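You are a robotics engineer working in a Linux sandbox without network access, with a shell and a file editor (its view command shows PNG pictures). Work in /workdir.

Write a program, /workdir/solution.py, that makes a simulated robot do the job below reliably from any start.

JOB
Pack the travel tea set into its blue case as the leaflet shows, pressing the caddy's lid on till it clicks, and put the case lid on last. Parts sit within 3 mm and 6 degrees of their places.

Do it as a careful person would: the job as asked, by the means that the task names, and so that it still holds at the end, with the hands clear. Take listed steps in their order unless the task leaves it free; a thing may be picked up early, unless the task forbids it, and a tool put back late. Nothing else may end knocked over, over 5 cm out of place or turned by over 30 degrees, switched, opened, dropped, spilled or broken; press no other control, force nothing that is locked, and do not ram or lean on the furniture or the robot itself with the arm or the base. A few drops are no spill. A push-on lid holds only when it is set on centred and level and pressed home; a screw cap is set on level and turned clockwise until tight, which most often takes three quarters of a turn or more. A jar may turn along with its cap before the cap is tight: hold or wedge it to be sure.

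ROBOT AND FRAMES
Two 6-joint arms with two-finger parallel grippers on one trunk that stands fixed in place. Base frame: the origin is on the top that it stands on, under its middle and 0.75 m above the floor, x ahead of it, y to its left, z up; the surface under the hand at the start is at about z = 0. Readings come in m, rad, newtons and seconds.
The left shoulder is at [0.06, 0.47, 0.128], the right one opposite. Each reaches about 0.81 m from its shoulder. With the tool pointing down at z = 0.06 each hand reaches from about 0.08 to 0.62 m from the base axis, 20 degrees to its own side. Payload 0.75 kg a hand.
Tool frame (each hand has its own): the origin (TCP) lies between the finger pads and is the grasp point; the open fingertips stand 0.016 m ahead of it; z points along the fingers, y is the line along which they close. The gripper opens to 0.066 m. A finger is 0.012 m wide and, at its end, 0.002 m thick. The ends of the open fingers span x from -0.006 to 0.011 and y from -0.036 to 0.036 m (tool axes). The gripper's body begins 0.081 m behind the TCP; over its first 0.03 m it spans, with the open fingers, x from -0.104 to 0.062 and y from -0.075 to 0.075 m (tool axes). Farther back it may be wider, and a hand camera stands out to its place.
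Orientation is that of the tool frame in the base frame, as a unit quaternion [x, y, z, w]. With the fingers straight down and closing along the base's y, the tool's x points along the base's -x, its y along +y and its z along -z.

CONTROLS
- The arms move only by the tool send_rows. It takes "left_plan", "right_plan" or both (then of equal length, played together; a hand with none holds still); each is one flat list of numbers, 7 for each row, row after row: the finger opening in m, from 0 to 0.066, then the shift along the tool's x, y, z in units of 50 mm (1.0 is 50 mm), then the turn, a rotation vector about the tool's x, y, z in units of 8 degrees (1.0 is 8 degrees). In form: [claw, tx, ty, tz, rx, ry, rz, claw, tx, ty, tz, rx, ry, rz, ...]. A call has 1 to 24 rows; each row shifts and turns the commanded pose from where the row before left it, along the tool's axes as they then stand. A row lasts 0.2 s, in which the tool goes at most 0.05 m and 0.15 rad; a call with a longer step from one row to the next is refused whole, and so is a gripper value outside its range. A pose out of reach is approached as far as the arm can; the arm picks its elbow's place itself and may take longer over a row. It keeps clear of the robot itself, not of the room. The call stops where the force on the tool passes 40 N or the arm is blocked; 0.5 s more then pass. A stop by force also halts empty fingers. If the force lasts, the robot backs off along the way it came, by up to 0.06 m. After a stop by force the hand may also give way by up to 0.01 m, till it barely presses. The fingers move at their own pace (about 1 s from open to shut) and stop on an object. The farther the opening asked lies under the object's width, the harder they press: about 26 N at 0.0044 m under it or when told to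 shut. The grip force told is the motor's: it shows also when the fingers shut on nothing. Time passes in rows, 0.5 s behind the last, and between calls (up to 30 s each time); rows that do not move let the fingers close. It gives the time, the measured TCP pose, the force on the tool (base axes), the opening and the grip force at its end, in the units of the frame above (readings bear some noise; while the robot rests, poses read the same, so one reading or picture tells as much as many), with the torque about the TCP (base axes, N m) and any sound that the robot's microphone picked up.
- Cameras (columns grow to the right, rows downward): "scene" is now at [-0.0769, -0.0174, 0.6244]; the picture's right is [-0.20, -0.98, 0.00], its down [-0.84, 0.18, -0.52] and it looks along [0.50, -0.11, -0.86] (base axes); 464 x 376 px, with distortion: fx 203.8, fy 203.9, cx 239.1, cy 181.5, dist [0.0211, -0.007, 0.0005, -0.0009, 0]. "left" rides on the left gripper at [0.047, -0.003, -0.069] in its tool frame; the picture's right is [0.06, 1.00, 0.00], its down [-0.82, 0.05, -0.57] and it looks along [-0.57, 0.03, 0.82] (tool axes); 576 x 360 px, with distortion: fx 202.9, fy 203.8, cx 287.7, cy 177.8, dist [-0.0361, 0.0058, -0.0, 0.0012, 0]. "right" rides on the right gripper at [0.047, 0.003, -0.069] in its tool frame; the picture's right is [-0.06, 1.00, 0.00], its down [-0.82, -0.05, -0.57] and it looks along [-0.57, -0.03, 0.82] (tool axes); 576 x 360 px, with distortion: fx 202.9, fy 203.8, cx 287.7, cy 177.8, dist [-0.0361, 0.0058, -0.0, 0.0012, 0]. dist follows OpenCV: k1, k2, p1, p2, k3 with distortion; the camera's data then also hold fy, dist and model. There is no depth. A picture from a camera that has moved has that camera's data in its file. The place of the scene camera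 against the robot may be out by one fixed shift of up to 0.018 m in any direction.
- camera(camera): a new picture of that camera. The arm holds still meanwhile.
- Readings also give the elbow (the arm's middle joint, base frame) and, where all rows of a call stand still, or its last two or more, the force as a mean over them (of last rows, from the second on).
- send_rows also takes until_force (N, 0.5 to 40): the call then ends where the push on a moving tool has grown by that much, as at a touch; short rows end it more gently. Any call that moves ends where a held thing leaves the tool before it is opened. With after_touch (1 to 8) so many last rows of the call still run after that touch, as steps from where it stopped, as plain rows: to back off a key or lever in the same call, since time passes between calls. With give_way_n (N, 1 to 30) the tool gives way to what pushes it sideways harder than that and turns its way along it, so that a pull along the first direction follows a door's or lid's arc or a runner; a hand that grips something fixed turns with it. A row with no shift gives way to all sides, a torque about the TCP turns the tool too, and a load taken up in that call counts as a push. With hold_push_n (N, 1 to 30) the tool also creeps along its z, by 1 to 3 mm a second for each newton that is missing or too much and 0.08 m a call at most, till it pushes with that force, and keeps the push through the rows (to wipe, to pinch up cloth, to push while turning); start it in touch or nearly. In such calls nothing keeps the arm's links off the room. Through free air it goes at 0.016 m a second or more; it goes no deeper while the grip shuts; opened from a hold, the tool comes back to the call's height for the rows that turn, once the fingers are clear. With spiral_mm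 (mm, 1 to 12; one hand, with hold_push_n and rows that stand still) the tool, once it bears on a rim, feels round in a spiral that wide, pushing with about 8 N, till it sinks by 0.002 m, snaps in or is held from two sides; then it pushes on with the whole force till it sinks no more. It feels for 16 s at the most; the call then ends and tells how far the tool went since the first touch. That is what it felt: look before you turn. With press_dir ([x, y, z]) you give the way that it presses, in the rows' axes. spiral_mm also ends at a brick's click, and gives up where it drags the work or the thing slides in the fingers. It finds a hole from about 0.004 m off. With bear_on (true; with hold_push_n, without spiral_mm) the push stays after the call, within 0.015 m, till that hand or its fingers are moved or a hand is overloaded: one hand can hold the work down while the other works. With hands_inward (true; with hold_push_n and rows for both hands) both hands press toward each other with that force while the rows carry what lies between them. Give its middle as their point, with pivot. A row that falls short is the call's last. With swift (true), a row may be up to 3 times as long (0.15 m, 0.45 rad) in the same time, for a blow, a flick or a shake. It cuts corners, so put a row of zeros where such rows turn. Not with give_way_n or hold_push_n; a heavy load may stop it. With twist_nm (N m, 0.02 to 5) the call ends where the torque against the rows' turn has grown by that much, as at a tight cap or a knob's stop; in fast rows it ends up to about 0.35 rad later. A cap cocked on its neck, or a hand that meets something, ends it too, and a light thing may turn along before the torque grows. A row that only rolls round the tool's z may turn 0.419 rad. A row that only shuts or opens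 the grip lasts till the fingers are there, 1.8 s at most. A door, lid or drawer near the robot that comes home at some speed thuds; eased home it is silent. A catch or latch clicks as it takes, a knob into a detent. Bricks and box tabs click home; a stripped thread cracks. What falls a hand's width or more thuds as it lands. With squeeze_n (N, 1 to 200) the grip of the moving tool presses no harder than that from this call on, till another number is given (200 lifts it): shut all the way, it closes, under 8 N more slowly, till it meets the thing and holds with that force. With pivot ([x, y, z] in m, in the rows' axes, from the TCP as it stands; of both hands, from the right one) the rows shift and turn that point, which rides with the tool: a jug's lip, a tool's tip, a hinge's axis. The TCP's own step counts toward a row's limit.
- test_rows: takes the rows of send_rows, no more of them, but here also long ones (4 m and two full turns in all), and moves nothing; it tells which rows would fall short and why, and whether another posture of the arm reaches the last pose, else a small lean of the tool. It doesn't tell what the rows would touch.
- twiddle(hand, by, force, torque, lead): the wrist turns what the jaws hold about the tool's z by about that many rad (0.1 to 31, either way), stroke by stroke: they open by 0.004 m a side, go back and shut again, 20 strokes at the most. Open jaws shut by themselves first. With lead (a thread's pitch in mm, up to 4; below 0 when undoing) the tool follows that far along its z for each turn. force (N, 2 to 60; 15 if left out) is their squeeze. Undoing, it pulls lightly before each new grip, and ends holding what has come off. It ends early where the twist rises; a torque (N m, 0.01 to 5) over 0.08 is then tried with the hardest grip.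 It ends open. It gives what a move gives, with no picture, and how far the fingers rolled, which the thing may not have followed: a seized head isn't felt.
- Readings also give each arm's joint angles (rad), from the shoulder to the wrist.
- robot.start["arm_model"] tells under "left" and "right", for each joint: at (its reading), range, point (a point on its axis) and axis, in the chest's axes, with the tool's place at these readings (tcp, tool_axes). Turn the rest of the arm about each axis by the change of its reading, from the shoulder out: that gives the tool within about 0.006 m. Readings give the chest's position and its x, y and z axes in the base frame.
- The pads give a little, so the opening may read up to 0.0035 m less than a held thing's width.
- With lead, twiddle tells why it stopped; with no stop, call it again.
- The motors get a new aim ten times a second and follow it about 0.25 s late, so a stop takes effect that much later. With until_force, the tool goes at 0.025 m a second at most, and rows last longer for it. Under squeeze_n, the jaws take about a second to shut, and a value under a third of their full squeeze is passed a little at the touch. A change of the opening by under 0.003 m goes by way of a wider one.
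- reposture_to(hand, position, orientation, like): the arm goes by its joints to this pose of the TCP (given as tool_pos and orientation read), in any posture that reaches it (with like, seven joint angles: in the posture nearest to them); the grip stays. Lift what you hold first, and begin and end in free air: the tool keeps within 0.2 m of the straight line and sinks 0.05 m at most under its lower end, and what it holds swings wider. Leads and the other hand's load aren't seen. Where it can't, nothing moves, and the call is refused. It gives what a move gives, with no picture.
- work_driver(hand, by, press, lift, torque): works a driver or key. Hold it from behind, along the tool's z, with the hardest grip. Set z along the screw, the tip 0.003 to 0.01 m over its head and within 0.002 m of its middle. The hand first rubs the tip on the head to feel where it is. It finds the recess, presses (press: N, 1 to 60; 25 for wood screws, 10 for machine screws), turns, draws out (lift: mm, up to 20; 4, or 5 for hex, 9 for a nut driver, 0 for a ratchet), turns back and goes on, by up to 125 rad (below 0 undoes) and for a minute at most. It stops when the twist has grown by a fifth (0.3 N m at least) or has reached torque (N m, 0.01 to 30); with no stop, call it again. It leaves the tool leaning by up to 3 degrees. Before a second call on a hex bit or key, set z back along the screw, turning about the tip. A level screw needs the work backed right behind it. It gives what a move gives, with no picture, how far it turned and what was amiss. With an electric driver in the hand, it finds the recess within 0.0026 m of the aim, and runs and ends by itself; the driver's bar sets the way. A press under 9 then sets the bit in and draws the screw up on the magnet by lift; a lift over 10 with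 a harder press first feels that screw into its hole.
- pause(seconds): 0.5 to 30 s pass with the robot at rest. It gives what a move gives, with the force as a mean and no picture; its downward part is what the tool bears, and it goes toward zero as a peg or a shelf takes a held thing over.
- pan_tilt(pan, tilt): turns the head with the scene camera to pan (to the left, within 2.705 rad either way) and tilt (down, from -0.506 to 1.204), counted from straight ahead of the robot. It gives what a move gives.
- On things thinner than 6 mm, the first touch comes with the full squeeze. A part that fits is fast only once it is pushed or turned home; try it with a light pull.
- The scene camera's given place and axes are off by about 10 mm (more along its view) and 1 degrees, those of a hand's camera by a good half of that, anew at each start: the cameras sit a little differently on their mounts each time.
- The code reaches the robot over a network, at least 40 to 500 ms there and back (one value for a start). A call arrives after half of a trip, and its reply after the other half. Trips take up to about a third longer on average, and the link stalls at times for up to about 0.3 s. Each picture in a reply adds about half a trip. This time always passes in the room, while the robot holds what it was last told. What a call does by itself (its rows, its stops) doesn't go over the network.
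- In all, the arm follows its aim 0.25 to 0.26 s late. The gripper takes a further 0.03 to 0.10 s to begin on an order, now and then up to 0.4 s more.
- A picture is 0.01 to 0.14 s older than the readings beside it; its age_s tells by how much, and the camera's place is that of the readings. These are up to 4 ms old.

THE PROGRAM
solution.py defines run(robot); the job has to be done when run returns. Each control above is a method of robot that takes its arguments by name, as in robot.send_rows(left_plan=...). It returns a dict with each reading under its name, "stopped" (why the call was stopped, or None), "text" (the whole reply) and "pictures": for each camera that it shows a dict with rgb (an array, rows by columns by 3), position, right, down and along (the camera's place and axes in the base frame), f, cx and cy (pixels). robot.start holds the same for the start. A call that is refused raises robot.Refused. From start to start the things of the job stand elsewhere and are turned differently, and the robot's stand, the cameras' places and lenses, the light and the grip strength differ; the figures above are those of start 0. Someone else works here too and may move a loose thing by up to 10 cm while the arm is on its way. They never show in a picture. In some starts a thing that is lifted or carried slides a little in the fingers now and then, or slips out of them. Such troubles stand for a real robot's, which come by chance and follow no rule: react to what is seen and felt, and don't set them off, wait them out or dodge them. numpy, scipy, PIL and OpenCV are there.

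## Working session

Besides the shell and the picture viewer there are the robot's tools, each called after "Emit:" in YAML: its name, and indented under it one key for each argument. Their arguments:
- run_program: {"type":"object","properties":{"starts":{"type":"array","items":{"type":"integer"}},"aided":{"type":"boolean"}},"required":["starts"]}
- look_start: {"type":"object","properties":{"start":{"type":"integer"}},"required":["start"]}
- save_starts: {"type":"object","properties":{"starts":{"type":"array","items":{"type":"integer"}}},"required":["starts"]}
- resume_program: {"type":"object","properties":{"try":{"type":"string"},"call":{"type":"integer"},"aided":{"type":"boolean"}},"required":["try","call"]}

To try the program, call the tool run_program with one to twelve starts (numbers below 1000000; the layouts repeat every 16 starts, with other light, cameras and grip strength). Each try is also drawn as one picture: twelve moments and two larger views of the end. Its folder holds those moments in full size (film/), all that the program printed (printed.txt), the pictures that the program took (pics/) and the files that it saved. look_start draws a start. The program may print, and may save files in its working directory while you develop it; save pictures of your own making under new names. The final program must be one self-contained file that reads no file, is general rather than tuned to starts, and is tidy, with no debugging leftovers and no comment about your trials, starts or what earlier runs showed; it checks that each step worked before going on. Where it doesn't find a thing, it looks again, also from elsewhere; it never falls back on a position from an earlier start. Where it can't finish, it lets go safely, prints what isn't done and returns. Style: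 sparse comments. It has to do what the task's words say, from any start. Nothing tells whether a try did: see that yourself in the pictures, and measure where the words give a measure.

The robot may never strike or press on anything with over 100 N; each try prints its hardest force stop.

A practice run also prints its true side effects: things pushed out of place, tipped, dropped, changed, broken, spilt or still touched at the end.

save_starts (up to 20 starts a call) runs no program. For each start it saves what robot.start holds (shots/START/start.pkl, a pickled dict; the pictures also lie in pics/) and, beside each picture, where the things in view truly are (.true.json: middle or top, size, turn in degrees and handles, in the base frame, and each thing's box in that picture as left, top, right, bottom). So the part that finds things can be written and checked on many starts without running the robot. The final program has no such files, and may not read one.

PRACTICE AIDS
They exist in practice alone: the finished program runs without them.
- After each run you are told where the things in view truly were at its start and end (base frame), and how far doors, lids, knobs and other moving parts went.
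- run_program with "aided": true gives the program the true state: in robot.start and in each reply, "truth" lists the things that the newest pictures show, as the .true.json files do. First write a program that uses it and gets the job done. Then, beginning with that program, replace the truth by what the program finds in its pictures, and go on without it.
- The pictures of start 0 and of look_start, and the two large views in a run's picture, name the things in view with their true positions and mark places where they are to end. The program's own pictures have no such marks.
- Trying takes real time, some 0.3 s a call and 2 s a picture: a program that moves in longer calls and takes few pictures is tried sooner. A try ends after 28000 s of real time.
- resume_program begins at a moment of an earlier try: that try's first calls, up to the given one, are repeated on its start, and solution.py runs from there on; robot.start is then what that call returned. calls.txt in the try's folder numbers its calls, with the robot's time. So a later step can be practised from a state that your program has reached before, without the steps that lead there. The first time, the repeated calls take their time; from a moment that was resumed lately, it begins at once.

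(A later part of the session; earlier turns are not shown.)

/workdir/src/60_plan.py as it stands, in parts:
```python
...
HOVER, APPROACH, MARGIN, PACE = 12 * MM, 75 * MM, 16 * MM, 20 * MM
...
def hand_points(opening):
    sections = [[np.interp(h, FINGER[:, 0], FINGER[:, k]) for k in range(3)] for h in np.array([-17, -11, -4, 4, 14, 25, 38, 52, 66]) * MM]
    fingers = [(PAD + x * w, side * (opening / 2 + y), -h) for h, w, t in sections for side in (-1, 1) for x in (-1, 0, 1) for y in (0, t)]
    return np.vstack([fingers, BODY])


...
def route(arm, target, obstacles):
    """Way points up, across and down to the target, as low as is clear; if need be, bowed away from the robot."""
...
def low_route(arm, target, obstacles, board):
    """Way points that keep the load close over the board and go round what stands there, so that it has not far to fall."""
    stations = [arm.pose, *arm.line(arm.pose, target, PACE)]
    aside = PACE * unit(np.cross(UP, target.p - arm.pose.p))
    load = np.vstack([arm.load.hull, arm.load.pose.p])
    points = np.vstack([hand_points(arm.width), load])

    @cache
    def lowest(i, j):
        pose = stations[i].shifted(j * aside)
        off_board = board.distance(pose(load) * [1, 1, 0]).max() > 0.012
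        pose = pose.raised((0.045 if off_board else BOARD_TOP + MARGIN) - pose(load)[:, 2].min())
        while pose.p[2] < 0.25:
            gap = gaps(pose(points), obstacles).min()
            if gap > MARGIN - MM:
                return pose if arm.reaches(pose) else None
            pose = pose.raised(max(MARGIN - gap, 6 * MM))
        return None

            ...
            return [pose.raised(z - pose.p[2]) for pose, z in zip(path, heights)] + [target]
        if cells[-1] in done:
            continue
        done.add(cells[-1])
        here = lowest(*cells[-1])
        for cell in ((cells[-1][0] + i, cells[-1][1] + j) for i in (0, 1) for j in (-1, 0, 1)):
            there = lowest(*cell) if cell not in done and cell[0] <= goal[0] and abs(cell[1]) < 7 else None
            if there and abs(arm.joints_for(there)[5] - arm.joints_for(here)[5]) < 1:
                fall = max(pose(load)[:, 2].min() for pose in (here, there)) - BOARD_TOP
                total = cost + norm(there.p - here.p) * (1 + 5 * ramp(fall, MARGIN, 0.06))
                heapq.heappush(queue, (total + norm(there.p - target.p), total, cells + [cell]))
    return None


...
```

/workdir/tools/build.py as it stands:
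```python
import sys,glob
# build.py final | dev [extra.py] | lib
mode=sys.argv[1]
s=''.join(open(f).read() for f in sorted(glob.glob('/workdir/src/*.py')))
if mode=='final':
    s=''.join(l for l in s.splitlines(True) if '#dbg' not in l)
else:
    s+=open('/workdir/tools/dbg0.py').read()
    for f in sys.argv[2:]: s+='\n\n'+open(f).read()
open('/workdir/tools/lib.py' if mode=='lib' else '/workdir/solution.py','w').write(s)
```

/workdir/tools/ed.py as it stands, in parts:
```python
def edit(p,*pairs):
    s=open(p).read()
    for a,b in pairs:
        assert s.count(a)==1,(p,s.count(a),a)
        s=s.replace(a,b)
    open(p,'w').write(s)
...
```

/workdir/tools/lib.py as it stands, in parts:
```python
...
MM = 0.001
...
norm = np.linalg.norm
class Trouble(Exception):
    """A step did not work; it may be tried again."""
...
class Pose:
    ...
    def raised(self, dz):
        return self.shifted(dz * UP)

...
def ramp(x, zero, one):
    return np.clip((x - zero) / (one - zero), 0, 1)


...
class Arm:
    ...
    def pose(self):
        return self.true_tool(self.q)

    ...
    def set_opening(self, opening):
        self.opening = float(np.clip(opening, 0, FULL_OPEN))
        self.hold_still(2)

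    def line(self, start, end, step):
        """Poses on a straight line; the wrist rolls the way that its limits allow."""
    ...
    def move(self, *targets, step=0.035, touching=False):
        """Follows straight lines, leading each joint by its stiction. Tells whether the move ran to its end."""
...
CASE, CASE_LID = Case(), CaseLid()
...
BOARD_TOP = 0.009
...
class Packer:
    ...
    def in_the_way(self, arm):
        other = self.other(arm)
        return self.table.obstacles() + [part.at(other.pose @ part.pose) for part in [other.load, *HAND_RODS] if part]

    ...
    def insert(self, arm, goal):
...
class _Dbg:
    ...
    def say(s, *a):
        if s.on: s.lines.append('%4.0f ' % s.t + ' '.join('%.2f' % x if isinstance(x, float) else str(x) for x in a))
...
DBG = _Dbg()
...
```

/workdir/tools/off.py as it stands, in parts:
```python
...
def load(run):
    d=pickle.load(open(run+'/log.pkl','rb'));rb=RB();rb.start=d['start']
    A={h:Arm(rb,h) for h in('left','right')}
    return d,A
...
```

```bash
cd /workdir && cat tools/dbg0.py tools/ed.py tools/resume.py tools/tlow.py tools/verify.py; ls runs | tail -30
```

```text
import pickle, time, traceback
np.set_printoptions(suppress=True, linewidth=200, precision=1, floatmode='fixed')
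class _Dbg:
    def __init__(s): s.log = []; s.tag = ''; s.truth = None; s.calls = []; s.on = True; s.fits = []; s.lines = []; s.t = 0; s.worlds = []; s.states = {}; s.offset = 0; s.start = None
    def view(s, v, pic):
        if not s.on: return
        v.n = len(s.log)
        s.log.append(dict(h=v.arm.name, tag=s.tag, pic={**pic, 'rgb': None, 'png': cv2.imencode('.png', np.asarray(pic['rgb']))[1]}, cal=v.arm.calibration.copy(), beige=v.arm.beige, width=v.arm.width, truth=s.truth, t=v.arm.reply['t']))
    def sent(s, arm, rows, opt):
        s.t = arm.reply['t']
        s.calls.append(dict(h=arm.name, n=len(rows), opt=opt, q=arm.q, p=arm.pose.p, F=arm.force, w=arm.width, t=arm.reply['t'], tag=s.tag, stopped=arm.reply['stopped'], text=arm.reply['text']))
        extra = arm.reply['text'].split('head pan')[-1].split('\n')[1:]
        extra = [e for e in extra if 'force on the tool changed' not in e]
        if extra: s.say('   TEXT', ' | '.join(extra)[:330])
        if arm.reply.get('truth'): s.truth = arm.reply['truth']
    def reply(s, r):
        if 'heard' in r.get('text', ''): s.say('   CAMTEXT', r['text'][-200:])
        if r.get('truth'): s.truth = r['truth']
    def say(s, *a):
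        if s.on: s.lines.append('%4.0f ' % s.t + ' '.join('%.2f' % x if isinstance(x, float) else str(x) for x in a))
    def pk(s, t): return [(o.shape.name, o.pose.p, o.pose.R) for o in pieces(t)]
    def seen(s, arm, what, before, after, view, others):
        if not s.on: return
        s.fits.append(dict(n=view.n, what=what, before=s.pk([before]), after=s.pk([after]), others=s.pk([o for o in others if o not in ROBOT]), score=after.score))
        d = after.pose.minus(before.pose); d[:3] = after.middle - before.middle
        x = view.tool.inv() @ after.pose
        s.say(f'  #{view.n} {what} {after.shape.name} s={after.score:.2f} n={after.support:.0f}', d[:3] * 1000, d[3:] / DEG, *([x(HANDLING[after.shape].contact * UP) * 1000] if what == 'hand' else []))
    def plan(s, pk, part, plan):
        t = part.pose @ plan.grip; g = (pk.case.pose if plan.direct else Pose()) @ plan.goal @ plan.grip
        yaw = lambda T: round(np.degrees(np.arctan2(-T.R[1, 0], -T.R[0, 0])))
        s.say(f'PLAN {part.shape.name} at', part.pose.p * 1000, f'tilt {part.pose.tilt / DEG:.0f} {plan.arm.name} cost {plan.cost:.1f} pitch {np.degrees(np.arcsin(plan.grip.R[2, 0])):.0f} yaw {yaw(t)}->{yaw(g)}', 'direct' if plan.direct else 'RELAY')
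    def world(s, pk): s.worlds.append(s.pk([o for o in pk.table.obstacles() if o not in ROBOT]))
    def spoil(s, target, shape, attempt): return target
    def checkpoint(s, pk):
        T = pk.table; f = lambda L: [(o.shape.name, o.pose.p, o.pose.R, o.doubt) for o in L]
        n = s.offset + len(s.calls) + len(s.log); s.say('checkpoint', n, T.to_do()[0].name)
        s.states[n] = dict(arms=[dict(calibration=a.calibration, beige=a.beige, slack=a.slack, mount=(a.mount.p, a.mount.R), q=a.q) for a in pk.arms], active=pk.arms.index(pk.active),
                           case=(T.case.pose.p, T.case.pose.R), board=f([T.board]), fixed=f(T.fixed[len(ROBOT):]), loose=f(T.loose), packed=f(T.packed))
    def restore(s, pk, st):
        SH = {x.name: x for x in ORDER + [BOARD, LEAFLET]}; T = pk.table; g = lambda L: [Thing(SH[n], Pose(p, R), 0.5, d) for n, p, R, d in L]
        for a, e in zip(pk.arms, st['arms']): a.calibration, a.beige, a.slack, a.q = e['calibration'], e['beige'], e['slack'], e['q']; a.opening = a.width = FULL_OPEN
        T.board = g(st['board'])[0]; T.fixed += g(st['fixed']); T.loose = g(st['loose']); T.packed = g(st['packed']); T.set_case(Pose(*st['case'])); pk.active = pk.arms[st['active']]
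    def save(s, robot):
        open('debug.txt', 'w').write('\n'.join(s.lines) + '\n')
        pickle.dump(dict(log=s.log, start=s.start or dict(robot.start), states=s.states, calls=s.calls, fits=s.fits, worlds=s.worlds), open('log.pkl', 'wb'))
DBG = _Dbg()
_print = print
def print(*a):
    DBG.say('PRINT', *a); _print(*a)
_run = run
def run(robot):
    t0 = time.time()
    try: _run(robot)
    except Exception: print(traceback.format_exc()[-700:])
    print('real %.0f s, cpu %.0f s, %d pictures, %d calls, t=%.0f' % (time.time() - t0, time.process_time(), len(DBG.log), len(DBG.calls), DBG.t))
    DBG.save(robot)
def edit(p,*pairs):
    s=open(p).read()
    for a,b in pairs:
        assert s.count(a)==1,(p,s.count(a),a)
        s=s.replace(a,b)
    open(p,'w').write(s)
def between(p,a,b,new):
    s=open(p).read();i=s.index(a);j=s.index(b,i) if b else len(s)
    open(p,'w').write(s[:i]+new+s[j:])
# resume.py run call [extra.py]: dev build that goes on from a checkpoint
import sys,glob,subprocess
r=glob.glob('/workdir/runs/*'+sys.argv[1])[-1];n=int(sys.argv[2])
open('/tmp/res.py','w').write(f'''
def _run(robot):
    d = pickle.load(open({r+"/log.pkl"!r}, "rb")); DBG.start = d["start"]; DBG.offset = {n}
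    class RB: start = d["start"]
    pk = Packer(RB)
    for a in pk.arms: a.robot = robot; a.take_in({{**d["start"], **robot.start}})
    DBG.restore(pk, d["states"][{n}])
    pk.work(); pk.finish(); print([s.name for s in pk.table.to_do()])
''')
subprocess.run(['python3','/workdir/tools/build.py','dev','/tmp/res.py']+sys.argv[3:])
# dry run of plan + low_route from the checkpoints of a run
import sys;sys.path.insert(0,'/workdir/tools')
from off import *
for run in sys.argv[1:]:
    d,_=state(run);seen=set();out=[]
    for n in d['states']:
        rb=RB();rb.start=d['start'];pk=Packer(rb);DBG.restore(pk,d['states'][n]);T=pk.table;shape=T.to_do()[0]
        if shape is CASE_LID or len(T.packed) in seen or shape in T.missing(): continue
        seen.add(len(T.packed));part=T.choose(shape)
        try: plan=T.plan(part)
        except Trouble as e: out.append(shape.name+' NOPLAN');continue
        a=plan.arm;o=pk.other(a);o.q=o.joints_for(tool_pose((0.22,-0.4*o.side,0.28),0.4*o.side))
        a.q=a.joints_for((part.pose@plan.grip).raised(.02));T.loose.remove(part);a.load=part.at(plan.grip.inv());a.width=HANDLING[shape].width
        tgt=((T.case.pose@plan.goal).raised(HANDLING[shape].entry+HOVER) if plan.direct else plan.goal.raised(.02))@plan.grip
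        t0=time.time();ob=pk.in_the_way(a);W=low_route(a,tgt,ob,T.board);dt=time.time()-t0
        if not W: out.append(shape.name+' NONE %.1fs'%dt);continue
        P=[a.pose]
        for w in W: P+=a.line(P[-1],w,.004)
        pts=np.vstack([hand_points(a.width),a.load.hull]);cl=[gaps(p(pts),ob).min() for p in P[5:-3]]
        L=sum(norm(p.p-q.p) for p,q in zip(P,P[1:]))
        out.append('%s %.1fs L%.0f/%.0f c%.0f '%(shape.name,dt,L*1000,norm(tgt.p-a.pose.p)*1000,min(cl)*1000)+','.join('%.0f'%(w(a.load.hull)[:,2].min()*1000) for w in W))
    print(run);print('  '+'\n  '.join(out),flush=True)
# verify.py prefix: true places of the packed parts before the case lid is fetched (aided runs)
import sys,glob,pickle,numpy as np
SL={'green travel teapot':[(31.2,66.3-6.5,45)],'steel tea strainer':[(31.2,66.3,61)],'green teapot lid':[(31.2,66.3,91)],'red tea caddy':[(35.1,-70.1,48)],'gold caddy lid':[(35.1,-70.1,77)],'green tea cup':[(36.1,-4.9,37),(-37.1,66.3,37),(-37.1,-2.9,37),(-37.1,-70.1,37)]}
for r in sorted(glob.glob('/workdir/runs/'+sys.argv[1]+'*')):
    d=pickle.load(open(r+'/log.pkl','rb'));ns=[f['n'] for f in d['fits'] if f['what']=='look' and f['after'][0][0]=='case lid']
    if not ns: continue
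    last={};case=None
    for e in d['log'][:ns[0]][-8:]:
        for t in e['truth'] or []:
            if t['name']=='tea set case': case=t
    for e in d['log'][:ns[0]][-4:]:
        for t in e['truth'] or []:
            if t['name'] in SL:
                p=(np.array(t['centre'])-[*case['centre'][:2],0])*1000
                k=min(range(len(SL[t['name']])),key=lambda k:np.linalg.norm(p-SL[t['name']][k]))
                last[t['name'],k]=(p-SL[t['name']][k],t['tilt'],t['yaw'])
    print(r[-12:],'case',case['yaw'],' '.join('%s(%.0f,%.0f,%.0f%s%s)'%(n.split()[-1][:4],*v[0],' t%d'%v[1] if v[1] else '',' y%d'%v[2] if n[-3:] in('pot','ddy') else '') for (n,k),v in sorted(last.items())))
015_start4
015_start5
015_start6
015_start7
015_start8
015_start9
016_start13
016_start14
016_start15
016_start18
016_start20
016_start21
016_start26
016_start32
017_start15
017_start19
017_start22
017_start23
017_start24
017_start25
017_start27
017_start28
018_start15
018_start19
018_start22
018_start23
018_start24
018_start25
018_start27
018_start28
```

```bash
cd /workdir && python3 - <<'E'
import sys;sys.path.insert(0,'tools')
from ed import *
edit('src/60_plan.py',
('''    load = np.vstack([arm.load.hull, arm.load.pose.p])
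    points = np.vstack([hand_points(arm.width), load])
''','''    load = np.vstack([arm.load.hull, arm.load.pose.p])
    points = np.vstack([hand_points(arm.width), load])
    floor = BOARD_TOP + max(MARGIN, target(load)[:, 2].max() - target(hand_points(arm.width))[:, 2].min() + 4 * MM)
'''),
('''        pose = pose.raised((0.045 if off_board else BOARD_TOP + MARGIN) - pose(load)[:, 2].min())
''','''        pose = pose.raised(max(0.045 * off_board, floor) - pose(load)[:, 2].min())
'''),
('''                fall = max(pose(load)[:, 2].min() for pose in (here, there)) - BOARD_TOP
                total = cost + norm(there.p - here.p) * (1 + 5 * ramp(fall, MARGIN, 0.06))
''','''                excess = max(pose(load)[:, 2].min() for pose in (here, there)) - floor
                total = cost + norm(there.p - here.p) * (1 + 5 * ramp(excess, 0, 0.04))
'''))
E
cat > tools/hook_drop.py <<'E'
# dev only: drops parts on their way, to exercise the recovery
TRIES = 8
_go = Packer.go
def go(self, arm, target):
    if arm.load and not hasattr(self, 'rng'):
        self.rng = np.random.default_rng(int(abs(self.table.case.pose.p[0]) * 1e7) % 100000 + SEED); self.dropped = set()
    k = len(self.table.packed)
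    if arm.load and k not in self.dropped:
        self.dropped.add(k)
        if self.rng.random() < ODDS.get(arm.load.shape.name, 0.4):
            ob = self.in_the_way(arm)
            ways = arm.load.shape is not CASE_LID and low_route(arm, target, ob, self.table.board) or route(arm, target, ob)
            f = self.rng.uniform(0.1, 0.95)
            path = [arm.pose]
            for w in ways: path += arm.line(path[-1], w, 0.01)
            cut = max(int(f * len(path)), 2)
            arm.move(*path[1:cut][::-2][::-1], step=0.03)
            name = arm.load.shape.name
            DBG.say('DROP', name, f, (arm.pose @ arm.load.pose).p * 1000)
            arm.load = None
            arm.set_opening(arm.width + 0.009)
            arm.opening = 0
            arm.move(*(path[cut:][::-2][::-1] or [target]), step=0.03)
            raise Trouble(f'the {name} was let fall')
    _go(self, arm, target)
Packer.go = go
SEED = 0
ODDS = {'cup': 0.25}
E
python3 tools/build.py lib && timeout 500 python3 tools/tlow.py 016_start13 016_start20 016_start26; grep -n "slipped" runs/01[5-8]*/debug.txt | head
```

```text
016_start13
  teapot 0.1s L200/180 c16 41,41,41,41,41,54,54,54,53,53,53,48
  strainer 0.3s L229/201 c16 25,25,25,44,53,53,55,55,77,89,89,89,90,91,85
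  teapot lid 0.5s L558/337 c15 45,45,45,45,45,45,51,51,51,51,45,26,26,26,26,26,31,48,101,101,101,101,96
  cup 0.4s L394/282 c9 45,45,45,45,45,33,27,53,53,53,53,53,53,53,84,84,48
  cup 0.2s L277/206 c15 27,27,27,27,27,27,27,27,55,55,55,53,48
  cup 0.2s L275/225 c18 27,27,27,27,27,27,27,27,39,52,55,55,55,48
  cup 0.5s L351/284 c18 45,45,45,45,45,45,45,45,45,27,27,27,27,27,27,27,33,50,65,68,74,74,74,73,65,57,48
  caddy 0.7s L290/172 c15 41,41,41,41,41,41,41,41,41,41,41,41,41,41,41,47,47,47,47,47,47,47,47,53,53,53,53,53,54,54,55,55,55,53,53,53,53,53,53,53,48
  caddy lid 0.5s L450/274 c16 26,26,26,26,26,26,26,26,26,26,25,26,26,26,37,48,73,73,74,98,98,99,96,91
016_start20
  teapot 0.3s L294/217 c16 45,45,74,74,74,73,75,75,75,67,53,53,53,53,53,48
  strainer 0.4s L183/142 c16 25,25,25,25,25,37,51,87,89,89,89,90,90,90,91,85
  teapot lid 0.6s L342/293 c16 45,52,55,59,66,66,66,67,67,67,58,58,61,87,98,99,104,105,105,96
  cup 0.2s L269/178 c9 27,33,53,55,55,55,53,53,84,84,48
  cup 0.1s L115/95 c20 33,53,58,58,58,57,48
  cup 0.3s L311/228 c15 27,27,27,27,53,53,53,33,39,55,55,55,53,48
  cup 0.2s L301/255 c16 27,27,27,27,27,27,27,27,39,52,53,53,53,53,48
  caddy 0.2s L314/179 c13 41,41,41,41,41,41,41,41,41,57,57,57,53,53,48
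  caddy lid 0.6s L377/309 c16 45,45,45,45,45,45,45,45,45,26,26,26,26,31,52,74,74,74,76,76,76,89,95,96,96,96,96,96,91
016_start26
  teapot 0.3s L456/372 c16 45,45,45,45,51,60,62,65,65,65,65,65,62,47,47,50,50,50,47,42,42,42,29
  strainer 0.4s L151/113 c16 26,25,25,44,54,83,89,90,90,90,90,90,90,90,91,85
  teapot lid 0.2s L209/176 c16 31,52,55,56,56,99,100,100,102,102,96
  cup 0.3s L419/302 c8 45,45,45,45,45,45,27,27,52,53,53,53,53,53,53,85,85,48
  cup 0.2s L414/246 c16 45,45,27,27,27,27,27,27,27,27,27,33,48,53,53,53,53,48
  cup 0.1s L289/212 c15 27,27,27,27,27,27,27,27,33,52,52,53,53,48
  cup 0.2s L398/263 c16 27,27,27,27,27,27,27,27,27,27,27,27,27,27,52,56,56,56,56,48
  caddy 0.3s L558/353 c17 45,45,45,45,41,41,41,41,41,41,41,41,41,47,52,55,55,55,52,72,72,72,72,53,48
  caddy lid 0.6s L563/309 c15 63,63,45,45,45,45,45,25,25,25,25,25,25,25,25,25,25,25,25,25,25,25,25,25,25,49,62,96,96,96,96,91
runs/015_start5/debug.txt:172: 382 PRINT the caddy slipped out of the fingers
runs/016_start15/debug.txt:17: 115 PRINT the teapot slipped out of the fingers
runs/018_start15/debug.txt:22: 125 PRINT the teapot slipped out of the fingers
runs/018_start19/debug.txt:46: 159 PRINT the strainer slipped out of the fingers
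runs/018_start22/debug.txt:17: 124 PRINT the teapot slipped out of the fingers
runs/018_start22/debug.txt:91: 259 PRINT the teapot lid slipped out of the fingers
runs/018_start23/debug.txt:80: 213 PRINT the teapot lid slipped out of the fingers
runs/018_start23/debug.txt:181: 408 PRINT the cup slipped out of the fingers
runs/018_start25/debug.txt:17: 121 PRINT the teapot slipped out of the fingers
runs/018_start27/debug.txt:79: 204 PRINT the teapot lid slipped out of the fingers
```

```bash
cd /workdir && python3 tools/build.py dev tools/hook_drop.py && python3 -c "import ast;ast.parse(open('solution.py').read())" && python3 tools/undef.py 2>&1 | tail -5; cat tools/mock.py | head -60
```

```text
unused globals ['Handling', '_', 'Post']
unused methods ['restore']
unknown attrs set()
# replays the pictures of a run with a kinematic robot: catches Python errors
import sys;sys.path.insert(0,'/workdir/tools')
from off import *
d,A=load(glob.glob('/workdir/runs/*'+sys.argv[1])[-1]);DBG.on=True
class Mock:
    class Refused(Exception): pass
    def __init__(s): s.start=d['start'];s.r=dict(d['start']);s.n=0;s.P={h:A[h].forward(A[h].q) for h in A}
    def send_rows(s,left_plan=None,right_plan=None,**o):
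        h='left' if left_plan else 'right';rows=np.reshape(left_plan or right_plan,(-1,7))
        for r in rows: s.P[h]=s.P[h]@Pose(r[1:4]*.05,rot(r[4:]*8*DEG))
        s.r={**s.r,h+'_tool_pos':s.P[h].p,h+'_joint angles':np.insert(A[h].inverse(s.P[h]),2,0),h+'_grip_width':rows[-1,0] or d['log'][s.n]['width'],'text':'head pan\n','t':s.r['t']+.2*len(rows)+.5}
        return s.r
    def camera(s,camera):
        if s.n>=int(sys.argv[2]): raise SystemExit
        e=d['log'][s.n];s.n+=1
        return {'pictures':{camera:{**e['pic'],'rgb':cv2.imdecode(e['pic']['png'],1)}}}
try: lib._run(Mock())
except SystemExit: pass
finally: print('\n'.join(DBG.lines)[-3000:])
```

Emit:
run_program:
  starts: [29,30,31,33,35,37,38,40]
  aided: true

```text
start 29: the program ran to its end; ended at 955 s after 571 calls; force stops 0; side effects: none; picture: runs/019_start29/film.png
truly, at the start (base frame, m): green tea cup middle [0.215, 0.205, 0.029], turned -90.0 degrees; green tea cup middle [0.167, 0.126, 0.029], turned -5.0 degrees; green tea cup middle [0.109, -0.085, 0.02], turned -165.0 degrees; green tea cup middle [0.099, 0.081, 0.02], turned 77.0 degrees; green travel teapot middle [0.385, 0.198, 0.037], turned -90.0 degrees; steel tea strainer middle [0.189, 0.023, 0.033], turned 9.0 degrees; green teapot lid middle [0.104, 0.204, 0.014], turned 143.0 degrees; red tea caddy middle [0.219, -0.121, 0.04], turned 176.0 degrees; blue case lid middle [0.295, -0.372, 0.069], turned 43.0 degrees; gold caddy lid middle [0.262, 0.127, 0.017], turned -120.0 degrees; tea set case middle [0.35, -0.04, 0.023], turned -90.0 degrees; tea set work board middle [0.3, -0.07, 0.005], turned -90.0 degrees; tea set leaflet middle [0.552, -0.06, 0.133], turned -90.0 degrees; wooden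 bead middle [0.243, 0.28, 0.021], turned 10.0 degrees; wooden bead middle [0.251, 0.293, 0.021], turned 135.0 degrees; wooden bead middle [0.229, 0.287, 0.021], turned -14.0 degrees
truly, at the end (base frame, m): blue case lid middle [0.35, -0.04, 0.087], turned -90.0 degrees; case lid middle [0.234, 0.331, 0.029], turned to -0.0 degrees (shut 0.0, open 170.0); wooden bead middle [0.2, 0.335, 0.021], turned 160.0 degrees; wooden bead middle [0.214, 0.328, 0.021], turned -175.0 degrees; wooden bead middle [0.228, 0.321, 0.021], turned -150.0 degrees; wooden bead middle [0.195, 0.321, 0.021], turned 35.0 degrees; bead case middle [0.234, 0.331, 0.021], turned -117.0 degrees; wooden bead middle [0.209, 0.314, 0.021], turned 60.0 degrees; wooden bead middle [0.186, 0.308, 0.021], turned -90.0 degrees; wooden bead middle [0.2, 0.301, 0.021], turned -65.0 degrees; wooden bead middle [0.257, 0.307, 0.021], turned -100.0 degrees; wooden bead middle [0.238, 0.3, 0.021], turned 109.0 degrees; upper notebook cover middle [0.287, 0.363, 0.014], turned to -0.0 degrees (shut 0.0, open 178.0); notebook middle [0.287, 0.363, 0.01], turned -72.0 degrees; lower notebook cover middle [0.286, 0.361, 0.007], turned to -0.0 degrees (shut 0.0, open 178.0); notebook middle [0.286, 0.361, 0.003], turned -73.0 degrees
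truly, parts that move: case lid turns from 0 (shut) to 170 (open) degrees: -0 at the start, -0 to -0 on the way, -0 at the end; upper notebook cover turns from 0 (shut) to 178 (open) degrees: -0 at the start, -0 to -0 on the way, -0 at the end; lower notebook cover turns from 0 (shut) to 178 (open) degrees: -0 at the start, -0 to -0 on the way, -0 at the end
the cup was let fall
the caddy was let fall
the caddy lid was let fall
the case lid was let fall
The tea set is packed.
real 1741 s, cpu 126 s, 131 pictures, 440 calls, t=955

start 30: the program ran to its end; ended at 697 s after 470 calls; force stops 0; side effects: none; picture: runs/019_start30/film.png
truly, at the start (base frame, m): green tea cup middle [0.285, 0.198, 0.029], turned 56.0 degrees; green tea cup middle [0.215, 0.125, 0.029], turned -90.0 degrees; green tea cup middle [0.228, -0.048, 0.029], turned -132.0 degrees; green tea cup middle [0.134, 0.033, 0.024], turned 123.0 degrees; green travel teapot middle [0.38, 0.222, 0.037], turned -102.0 degrees; steel tea strainer middle [0.387, 0.113, 0.033], turned 81.0 degrees; green teapot lid middle [0.126, 0.124, 0.014], turned 85.0 degrees; red tea caddy middle [0.093, -0.127, 0.031], turned -74.0 degrees; blue case lid middle [0.27, -0.304, 0.069], turned 147.0 degrees; gold caddy lid middle [0.215, -0.12, 0.017], turned -90.0 degrees; tea set case middle [0.35, -0.04, 0.023], turned -90.0 degrees; tea set work board middle [0.3, -0.07, 0.005], turned -90.0 degrees; tea set leaflet middle [0.552, -0.06, 0.133], turned -90.0 degrees; wooden bead middle [0.243, 0.28, 0.021], turned 10.0 degrees; wooden bead middle [0.251, 0.293, 0.021], turned 135.0 degrees; wooden bead middle [0.229, 0.287, 0.021], turned -14.0 degrees
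truly, at the end (base frame, m): blue case lid middle [0.351, -0.039, 0.087], turned 90.0 degrees; case lid middle [0.234, 0.331, 0.029], turned to -0.0 degrees (shut 0.0, open 170.0); bead case middle [0.234, 0.331, 0.021], turned -117.0 degrees; upper notebook cover middle [0.287, 0.363, 0.014], turned to -0.0 degrees (shut 0.0, open 178.0); notebook middle [0.287, 0.363, 0.01], turned -72.0 degrees; lower notebook cover middle [0.285, 0.361, 0.007], turned to -0.0 degrees (shut 0.0, open 178.0); notebook middle [0.285, 0.361, 0.003], turned -73.0 degrees; scribble pad middle [0.245, -0.5, 0.004], turned -98.0 degrees; tissue roll middle [0.409, 0.482, 0.05], turned -82.0 degrees; marker cap middle [0.484, 0.414, 0.06], turned -168.0 degrees; marker cap middle [0.5, 0.42, 0.05], turned -160.0 degrees; blue jumbo whiteboard marker middle [0.489, 0.366, 0.043], turned -168.0 degrees; plastic spatula middle [0.479, 0.357, 0.033], turned -149.0 degrees; marker cap middle [0.479, 0.351, 0.017], turned -87.0 degrees; marker cap middle [0.481, 0.37, 0.013], turned -89.0 degrees; blue pocket whiteboard marker middle [0.505, 0.378, 0.039], turned -160.0 degrees
truly, parts that move: case lid turns from 0 (shut) to 170 (open) degrees: -0 at the start, -0 to -0 on the way, -0 at the end; upper notebook cover turns from 0 (shut) to 178 (open) degrees: -0 at the start, -0 to -0 on the way, -0 at the end; lower notebook cover turns from 0 (shut) to 178 (open) degrees: -0 at the start, -0 to -0 on the way, -0 at the end
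the teapot was let fall
the teapot lid was let fall
the teapot lid is not where it was
the caddy lid is turned otherwise than it seemed
The tea set is packed.
real 1410 s, cpu 110 s, 102 pictures, 368 calls, t=697

start 31: the program ran to its end; ended at 710 s after 487 calls; force stops 0; side effects: none; picture: runs/019_start31/film.png
truly, at the start (base frame, m): green tea cup middle [0.126, 0.033, 0.02], turned 29.0 degrees; green tea cup middle [0.176, 0.138, 0.029], turned -37.0 degrees; green tea cup middle [0.215, 0.045, 0.029], turned -90.0 degrees; green tea cup middle [0.298, 0.106, 0.029], turned -93.0 degrees; green travel teapot middle [0.412, 0.215, 0.037], turned -110.0 degrees; steel tea strainer middle [0.385, 0.125, 0.033], turned -90.0 degrees; green teapot lid middle [0.3, 0.205, 0.023], turned -90.0 degrees; red tea caddy middle [0.215, -0.04, 0.04], turned -90.0 degrees; blue case lid middle [0.256, -0.301, 0.069], turned 0.0 degrees; gold caddy lid middle [0.158, -0.12, 0.017], turned -44.0 degrees; tea set case middle [0.35, -0.04, 0.023], turned -90.0 degrees; tea set work board middle [0.3, -0.07, 0.005], turned -90.0 degrees; tea set leaflet middle [0.552, -0.06, 0.133], turned -90.0 degrees; wooden bead middle [0.243, 0.28, 0.021], turned 10.0 degrees; wooden bead middle [0.251, 0.293, 0.021], turned 135.0 degrees; wooden bead middle [0.229, 0.287, 0.021], turned -14.0 degrees
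truly, at the end (base frame, m): blue case lid middle [0.351, -0.04, 0.087], turned 90.0 degrees; case lid middle [0.234, 0.331, 0.029], turned to -0.0 degrees (shut 0.0, open 170.0); wooden bead middle [0.2, 0.335, 0.021], turned 160.0 degrees; wooden bead middle [0.214, 0.328, 0.021], turned -175.0 degrees; wooden bead middle [0.228, 0.321, 0.021], turned -150.0 degrees; wooden bead middle [0.195, 0.321, 0.021], turned 35.0 degrees; bead case middle [0.234, 0.331, 0.021], turned -117.0 degrees; wooden bead middle [0.209, 0.314, 0.021], turned 60.0 degrees; wooden bead middle [0.242, 0.314, 0.021], turned -125.0 degrees; wooden bead middle [0.223, 0.307, 0.021], turned 85.0 degrees; wooden bead middle [0.186, 0.308, 0.021], turned -90.0 degrees; upper notebook cover middle [0.287, 0.363, 0.014], turned to -0.0 degrees (shut 0.0, open 178.0); wooden bead middle [0.2, 0.301, 0.021], turned -65.0 degrees; wooden bead middle [0.257, 0.307, 0.021], turned -100.0 degrees; wooden bead middle [0.238, 0.3, 0.021], turned 109.0 degrees; notebook middle [0.287, 0.363, 0.01], turned -72.0 degrees
truly, parts that move: case lid turns from 0 (shut) to 170 (open) degrees: -0 at the start, -0 to -0 on the way, -0 at the end; upper notebook cover turns from 0 (shut) to 178 (open) degrees: -0 at the start, -0 to -0 on the way, -0 at the end
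the teapot lid has shifted too far in the fingers
the cup was let fall
the cup is not where it was
the cup is not where it was
the cup was let fall
the cup is not where it was
The tea set is packed.
real 1463 s, cpu 99 s, 105 pictures, 382 calls, t=710

start 33: the program ran to its end; ended at 764 s after 498 calls; force stops 0; side effects: none; picture: runs/019_start33/film.png
truly, at the start (base frame, m): green tea cup middle [0.189, 0.195, 0.029], turned 176.0 degrees; green tea cup middle [0.374, 0.282, 0.02], turned -14.0 degrees; green tea cup middle [0.139, 0.119, 0.025], turned -170.0 degrees; green tea cup middle [0.166, 0.028, 0.029], turned -165.0 degrees; green travel teapot middle [0.385, 0.198, 0.037], turned -90.0 degrees; steel tea strainer middle [0.385, 0.125, 0.033], turned -90.0 degrees; green teapot lid middle [0.306, 0.119, 0.023], turned 10.0 degrees; red tea caddy middle [0.224, -0.143, 0.04], turned 120.0 degrees; blue case lid middle [0.285, -0.322, 0.069], turned 67.0 degrees; gold caddy lid middle [0.129, -0.105, 0.008], turned -40.0 degrees; tea set case middle [0.35, -0.04, 0.023], turned -90.0 degrees; wooden bead middle [0.251, 0.293, 0.021], turned 135.0 degrees; wooden bead middle [0.243, 0.28, 0.021], turned 10.0 degrees; wooden bead middle [0.257, 0.307, 0.021], turned -100.0 degrees; tea set work board middle [0.3, -0.07, 0.005], turned -90.0 degrees; wooden bead middle [0.238, 0.3, 0.021], turned 109.0 degrees
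truly, at the end (base frame, m): blue case lid middle [0.35, -0.04, 0.087], turned 90.0 degrees; case lid middle [0.234, 0.331, 0.029], turned to -0.0 degrees (shut 0.0, open 170.0); wooden bead middle [0.2, 0.335, 0.021], turned 160.0 degrees; bead case middle [0.234, 0.331, 0.021], turned -117.0 degrees; wooden bead middle [0.209, 0.314, 0.021], turned 60.0 degrees; wooden bead middle [0.242, 0.314, 0.021], turned -125.0 degrees; wooden bead middle [0.186, 0.308, 0.021], turned -90.0 degrees; wooden bead middle [0.2, 0.301, 0.021], turned -65.0 degrees; upper notebook cover middle [0.287, 0.363, 0.014], turned to -0.0 degrees (shut 0.0, open 178.0); wooden bead middle [0.238, 0.3, 0.021], turned 109.0 degrees; notebook middle [0.287, 0.363, 0.01], turned -72.0 degrees; wooden bead middle [0.229, 0.287, 0.021], turned -14.0 degrees; lower notebook cover middle [0.285, 0.361, 0.007], turned to -0.0 degrees (shut 0.0, open 178.0); wooden bead middle [0.243, 0.28, 0.021], turned 10.0 degrees; notebook middle [0.285, 0.361, 0.003], turned -73.0 degrees; scribble pad middle [0.245, -0.5, 0.004], turned -98.0 degrees
truly, parts that move: case lid turns from 0 (shut) to 170 (open) degrees: -0 at the start, -0 to -0 on the way, -0 at the end; upper notebook cover turns from 0 (shut) to 178 (open) degrees: -0 at the start, -0 to -0 on the way, -0 at the end; lower notebook cover turns from 0 (shut) to 178 (open) degrees: -0 at the start, -0 to -0 on the way, -0 at the end
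the strainer does not sit right
the teapot lid was let fall
the caddy was let fall
the caddy lid is not where it was
The tea set is packed.
real 1605 s, cpu 115 s, 103 pictures, 395 calls, t=764

start 35: the program ran to its end; ended at 635 s after 224 calls; force stops 0; side effects: none; picture: runs/019_start35/film.png
truly, at the start (base frame, m): green tea cup middle [0.259, 0.193, 0.029], turned 104.0 degrees; green tea cup middle [0.204, 0.101, 0.029], turned -104.0 degrees; green tea cup middle [0.14, -0.031, 0.025], turned -14.0 degrees; green tea cup middle [0.345, 0.335, 0.02], turned -63.0 degrees; green travel teapot middle [0.422, 0.208, 0.037], turned -14.0 degrees; steel tea strainer middle [0.385, 0.125, 0.033], turned -90.0 degrees; green teapot lid middle [0.137, 0.213, 0.018], turned -52.0 degrees; red tea caddy middle [0.312, 0.125, 0.04], turned -2.0 degrees; blue case lid middle [0.212, -0.301, 0.069], turned -16.0 degrees; gold caddy lid middle [0.22, 0.031, 0.017], turned -70.0 degrees; tea set case middle [0.35, -0.04, 0.023], turned -90.0 degrees; tea set work board middle [0.3, -0.07, 0.005], turned -90.0 degrees; tea set leaflet middle [0.552, -0.06, 0.133], turned -90.0 degrees; wooden bead middle [0.238, 0.324, 0.021], turned 16.0 degrees; wooden bead middle [0.245, 0.338, 0.021], turned 141.0 degrees; wooden bead middle [0.223, 0.33, 0.021], turned -7.0 degrees
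truly, at the end (base frame, m): green tea cup middle [0.259, 0.193, 0.029], turned 104.0 degrees; green tea cup middle [0.204, 0.101, 0.029], turned -104.0 degrees; green tea cup middle [0.14, -0.031, 0.025], turned -14.0 degrees; green tea cup middle [0.345, 0.335, 0.02], turned -63.0 degrees; green travel teapot middle [0.383, 0.018, 0.045], turned -89.0 degrees; steel tea strainer middle [0.352, 0.091, 0.036], turned -97.0 degrees; green teapot lid middle [0.137, 0.213, 0.018], turned -52.0 degrees; red tea caddy middle [0.309, 0.127, 0.04], turned -5.0 degrees; blue case lid middle [0.212, -0.301, 0.069], turned -16.0 degrees; gold caddy lid middle [0.22, 0.031, 0.017], turned -70.0 degrees; case lid middle [0.224, 0.374, 0.029], turned to -0.0 degrees (shut 0.0, open 170.0); bead case middle [0.224, 0.374, 0.021], turned -111.0 degrees; upper notebook cover middle [0.273, 0.412, 0.014], turned to -0.0 degrees (shut 0.0, open 178.0); notebook middle [0.273, 0.412, 0.01], turned -66.0 degrees; lower notebook cover middle [0.271, 0.41, 0.007], turned to -0.0 degrees (shut 0.0, open 178.0); notebook middle [0.271, 0.41, 0.003], turned -67.0 degrees
truly, parts that move: case lid turns from 0 (shut) to 170 (open) degrees: -0 at the start, -0 to -0 on the way, -0 at the end; upper notebook cover turns from 0 (shut) to 178 (open) degrees: -0 at the start, -0 to -0 on the way, -0 at the end; lower notebook cover turns from 0 (shut) to 178 (open) degrees: -0 at the start, -0 to -0 on the way, -0 at the end
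the teapot was let fall
the strainer was let fall
neither hand can get the strainer to its place
neither hand can get the strainer to its place
neither hand can get the strainer to its place
neither hand can get the strainer to its place
neither hand can get the strainer to its place
neither hand can get the strainer to its place
neither hand can get the strainer to its place
Not packed: strainer, teapot lid, cup, cup, cup, cup, caddy, caddy lid, case lid
real 1253 s, cpu 259 s, 79 pictures, 145 calls, t=635

start 37: the program ran to its end; ended at 1163 s after 703 calls; force stops 0; side effects: none; picture: runs/019_start37/film.png
truly, at the start (base frame, m): green tea cup middle [0.269, 0.261, 0.029], turned -95.0 degrees; green tea cup middle [0.268, 0.188, 0.029], turned 159.0 degrees; green tea cup middle [0.166, 0.119, 0.029], turned -135.0 degrees; green tea cup middle [0.136, 0.255, 0.024], turned 44.0 degrees; green travel teapot middle [0.385, 0.248, 0.037], turned -90.0 degrees; steel tea strainer middle [0.385, 0.175, 0.033], turned -90.0 degrees; green teapot lid middle [0.141, 0.035, 0.019], turned -123.0 degrees; red tea caddy middle [0.407, -0.191, 0.04], turned -128.0 degrees; blue case lid middle [0.214, -0.191, 0.069], turned 0.0 degrees; gold caddy lid middle [0.125, -0.06, 0.008], turned -166.0 degrees; tea set case middle [0.35, 0.01, 0.023], turned -90.0 degrees; tea set work board middle [0.3, -0.02, 0.005], turned -90.0 degrees; tea set leaflet middle [0.552, -0.01, 0.133], turned -90.0 degrees; wooden bead middle [0.243, 0.33, 0.021], turned 10.0 degrees; wooden bead middle [0.251, 0.343, 0.021], turned 135.0 degrees; wooden bead middle [0.257, 0.357, 0.021], turned -100.0 degrees
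truly, at the end (base frame, m): green tea cup middle [0.313, 0.077, 0.037], turned 160.0 degrees; green tea cup middle [0.314, 0.007, 0.037], turned -127.0 degrees; green tea cup middle [0.387, 0.004, 0.037], turned 134.0 degrees; green travel teapot middle [0.382, 0.068, 0.045], turned -89.0 degrees; steel tea strainer middle [0.382, 0.074, 0.061], turned 117.0 degrees; green teapot lid middle [0.382, 0.074, 0.091], turned 3.0 degrees; red tea caddy middle [0.386, -0.059, 0.048], turned -92.0 degrees; blue case lid middle [0.255, -0.13, 0.085], turned 22.0 degrees; gold caddy lid middle [0.386, -0.059, 0.077], turned -139.0 degrees; case lid middle [0.234, 0.381, 0.029], turned to -0.0 degrees (shut 0.0, open 170.0); bead case middle [0.234, 0.381, 0.021], turned -117.0 degrees; upper notebook cover middle [0.287, 0.413, 0.014], turned to -0.0 degrees (shut 0.0, open 178.0); notebook middle [0.287, 0.413, 0.01], turned -72.0 degrees; lower notebook cover middle [0.286, 0.411, 0.007], turned to -0.0 degrees (shut 0.0, open 178.0); notebook middle [0.286, 0.411, 0.003], turned -73.0 degrees; scribble pad middle [0.245, -0.45, 0.004], turned -98.0 degrees
truly, parts that move: case lid turns from 0 (shut) to 170 (open) degrees: -0 at the start, -0 to -0 on the way, -0 at the end; upper notebook cover turns from 0 (shut) to 178 (open) degrees: -0 at the start, -0 to -0 on the way, -0 at the end; lower notebook cover turns from 0 (shut) to 178 (open) degrees: -0 at the start, -0 to -0 on the way, -0 at the end; binder clip lever turns from 0 (shut) to 38 (open) degrees: -0 at the start, -0 to -0 on the way, -0 at the end
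the strainer is not where it was
the teapot lid was let fall
the cup was let fall
the case lid was let fall
the cup is no longer seen in its place
the cup is not to be found
the cup is not to be found
the cup is not to be found
the cup is not to be found
the cup is not to be found
the cup is not to be found
the cup is not to be found
Not packed: cup, case lid
real 2077 s, cpu 226 s, 207 pictures, 496 calls, t=1163

start 38: the program ran to its end; ended at 742 s after 535 calls; force stops 0; side effects: none; picture: runs/019_start38/film.png
truly, at the start (base frame, m): green tea cup middle [0.223, -0.003, 0.029], turned 151.0 degrees; green tea cup middle [0.17, 0.075, 0.029], turned 130.0 degrees; green tea cup middle [0.065, -0.079, 0.02], turned 175.0 degrees; green tea cup middle [0.267, 0.076, 0.029], turned -20.0 degrees; green travel teapot middle [0.385, 0.148, 0.037], turned -90.0 degrees; steel tea strainer middle [0.307, 0.163, 0.033], turned -142.0 degrees; green teapot lid middle [0.056, 0.146, 0.014], turned 70.0 degrees; red tea caddy middle [0.132, -0.053, 0.035], turned -159.0 degrees; blue case lid middle [0.314, -0.414, 0.069], turned 60.0 degrees; gold caddy lid middle [0.235, -0.186, 0.017], turned 2.0 degrees; tea set case middle [0.35, -0.09, 0.023], turned -90.0 degrees; tea set work board middle [0.3, -0.12, 0.005], turned -90.0 degrees; wooden bead middle [0.243, 0.23, 0.021], turned 10.0 degrees; wooden bead middle [0.251, 0.243, 0.021], turned 135.0 degrees; wooden bead middle [0.229, 0.237, 0.021], turned -14.0 degrees; wooden bead middle [0.257, 0.257, 0.021], turned -100.0 degrees
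truly, at the end (base frame, m): blue case lid middle [0.349, -0.089, 0.087], turned 90.0 degrees; case lid middle [0.234, 0.281, 0.029], turned to -0.0 degrees (shut 0.0, open 170.0); upper notebook cover middle [0.287, 0.313, 0.014], turned to -0.0 degrees (shut 0.0, open 178.0); bead case middle [0.234, 0.281, 0.021], turned -117.0 degrees; notebook middle [0.287, 0.313, 0.01], turned -72.0 degrees; lower notebook cover middle [0.286, 0.311, 0.007], turned to -0.0 degrees (shut 0.0, open 178.0); notebook middle [0.286, 0.311, 0.003], turned -73.0 degrees; tissue roll middle [0.409, 0.432, 0.05], turned -82.0 degrees; scribble pad middle [0.245, -0.55, 0.004], turned -98.0 degrees; marker cap middle [0.484, 0.364, 0.06], turned -168.0 degrees; marker cap middle [0.5, 0.37, 0.05], turned -160.0 degrees; blue jumbo whiteboard marker middle [0.489, 0.316, 0.043], turned -168.0 degrees; plastic spatula middle [0.479, 0.307, 0.033], turned -149.0 degrees; marker cap middle [0.481, 0.32, 0.013], turned -89.0 degrees; marker cap middle [0.479, 0.301, 0.017], turned -87.0 degrees; blue pocket whiteboard marker middle [0.505, 0.328, 0.039], turned -160.0 degrees
truly, parts that move: case lid turns from 0 (shut) to 170 (open) degrees: -0 at the start, -0 to -0 on the way, -0 at the end; upper notebook cover turns from 0 (shut) to 178 (open) degrees: -0 at the start, -0 to -0 on the way, -0 at the end; lower notebook cover turns from 0 (shut) to 178 (open) degrees: -0 at the start, -0 to -0 on the way, -0 at the end; binder clip lever turns from 0 (shut) to 38 (open) degrees: -0 at the start, -0 to -0 on the way, -0 at the end
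the teapot was let fall
the teapot lid has shifted too far in the fingers
the teapot lid has shifted too far in the fingers
the cup was let fall
The tea set is packed.
real 1492 s, cpu 99 s, 110 pictures, 425 calls, t=742

start 40: the program ran to its end; ended at 1000 s after 603 calls; force stops 0; side effects: none; picture: runs/019_start40/film.png
truly, at the start (base frame, m): green tea cup middle [0.346, 0.329, 0.02], turned -34.0 degrees; green tea cup middle [0.144, 0.055, 0.026], turned -12.0 degrees; green tea cup middle [0.215, 0.095, 0.029], turned -90.0 degrees; green tea cup middle [0.14, -0.045, 0.025], turned -117.0 degrees; green travel teapot middle [0.385, 0.248, 0.037], turned -90.0 degrees; steel tea strainer middle [0.385, 0.175, 0.033], turned -90.0 degrees; green teapot lid middle [0.281, 0.184, 0.023], turned -154.0 degrees; red tea caddy middle [0.103, 0.197, 0.022], turned -98.0 degrees; blue case lid middle [0.298, -0.269, 0.069], turned 112.0 degrees; gold caddy lid middle [0.223, 0.013, 0.017], turned 115.0 degrees; tea set case middle [0.35, 0.01, 0.023], turned -90.0 degrees; marker cap middle [0.484, 0.464, 0.06], turned -168.0 degrees; tea set work board middle [0.3, -0.02, 0.005], turned -90.0 degrees; blue jumbo whiteboard marker middle [0.489, 0.416, 0.043], turned -168.0 degrees; marker cap middle [0.5, 0.47, 0.05], turned -160.0 degrees; plastic spatula middle [0.479, 0.407, 0.033], turned -149.0 degrees
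truly, at the end (base frame, m): blue case lid middle [0.356, 0.009, 0.091], turned -90.0 degrees; case lid middle [0.234, 0.381, 0.029], turned to -0.0 degrees (shut 0.0, open 170.0); bead case middle [0.234, 0.381, 0.021], turned -117.0 degrees; upper notebook cover middle [0.287, 0.413, 0.014], turned to -0.0 degrees (shut 0.0, open 178.0); scribble pad middle [0.245, -0.45, 0.004], turned -98.0 degrees; notebook middle [0.287, 0.413, 0.01], turned -72.0 degrees; lower notebook cover middle [0.286, 0.411, 0.007], turned to -0.0 degrees (shut 0.0, open 178.0); notebook middle [0.286, 0.411, 0.003], turned -73.0 degrees; tissue roll middle [0.409, 0.532, 0.05], turned -82.0 degrees; marker cap middle [0.484, 0.464, 0.06], turned -168.0 degrees; plastic spatula middle [0.479, 0.407, 0.033], turned -149.0 degrees; blue jumbo whiteboard marker middle [0.489, 0.416, 0.043], turned -168.0 degrees; marker cap middle [0.479, 0.401, 0.017], turned -87.0 degrees; marker cap middle [0.5, 0.47, 0.05], turned -160.0 degrees; blue pocket whiteboard marker middle [0.505, 0.428, 0.039], turned -160.0 degrees; black pocket whiteboard marker middle [0.511, 0.44, 0.016], turned -89.0 degrees
truly, parts that move: case lid turns from 0 (shut) to 170 (open) degrees: -0 at the start, -0 to -0 on the way, -0 at the end; upper notebook cover turns from 0 (shut) to 178 (open) degrees: -0 at the start, -0 to -0 on the way, -0 at the end; lower notebook cover turns from 0 (shut) to 178 (open) degrees: -0 at the start, -0 to -0 on the way, -0 at the end
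the cup was let fall
the cup is not where it was
the cup is not where it was
the case lid does not sit right
the case is not where it was
the case is not to be found
the case is not to be found
the case is not to be found
the case is not to be found
the case is not to be found
the case is not to be found
Not packed: case lid
real 1929 s, cpu 132 s, 145 pictures, 458 calls, t=1000
```

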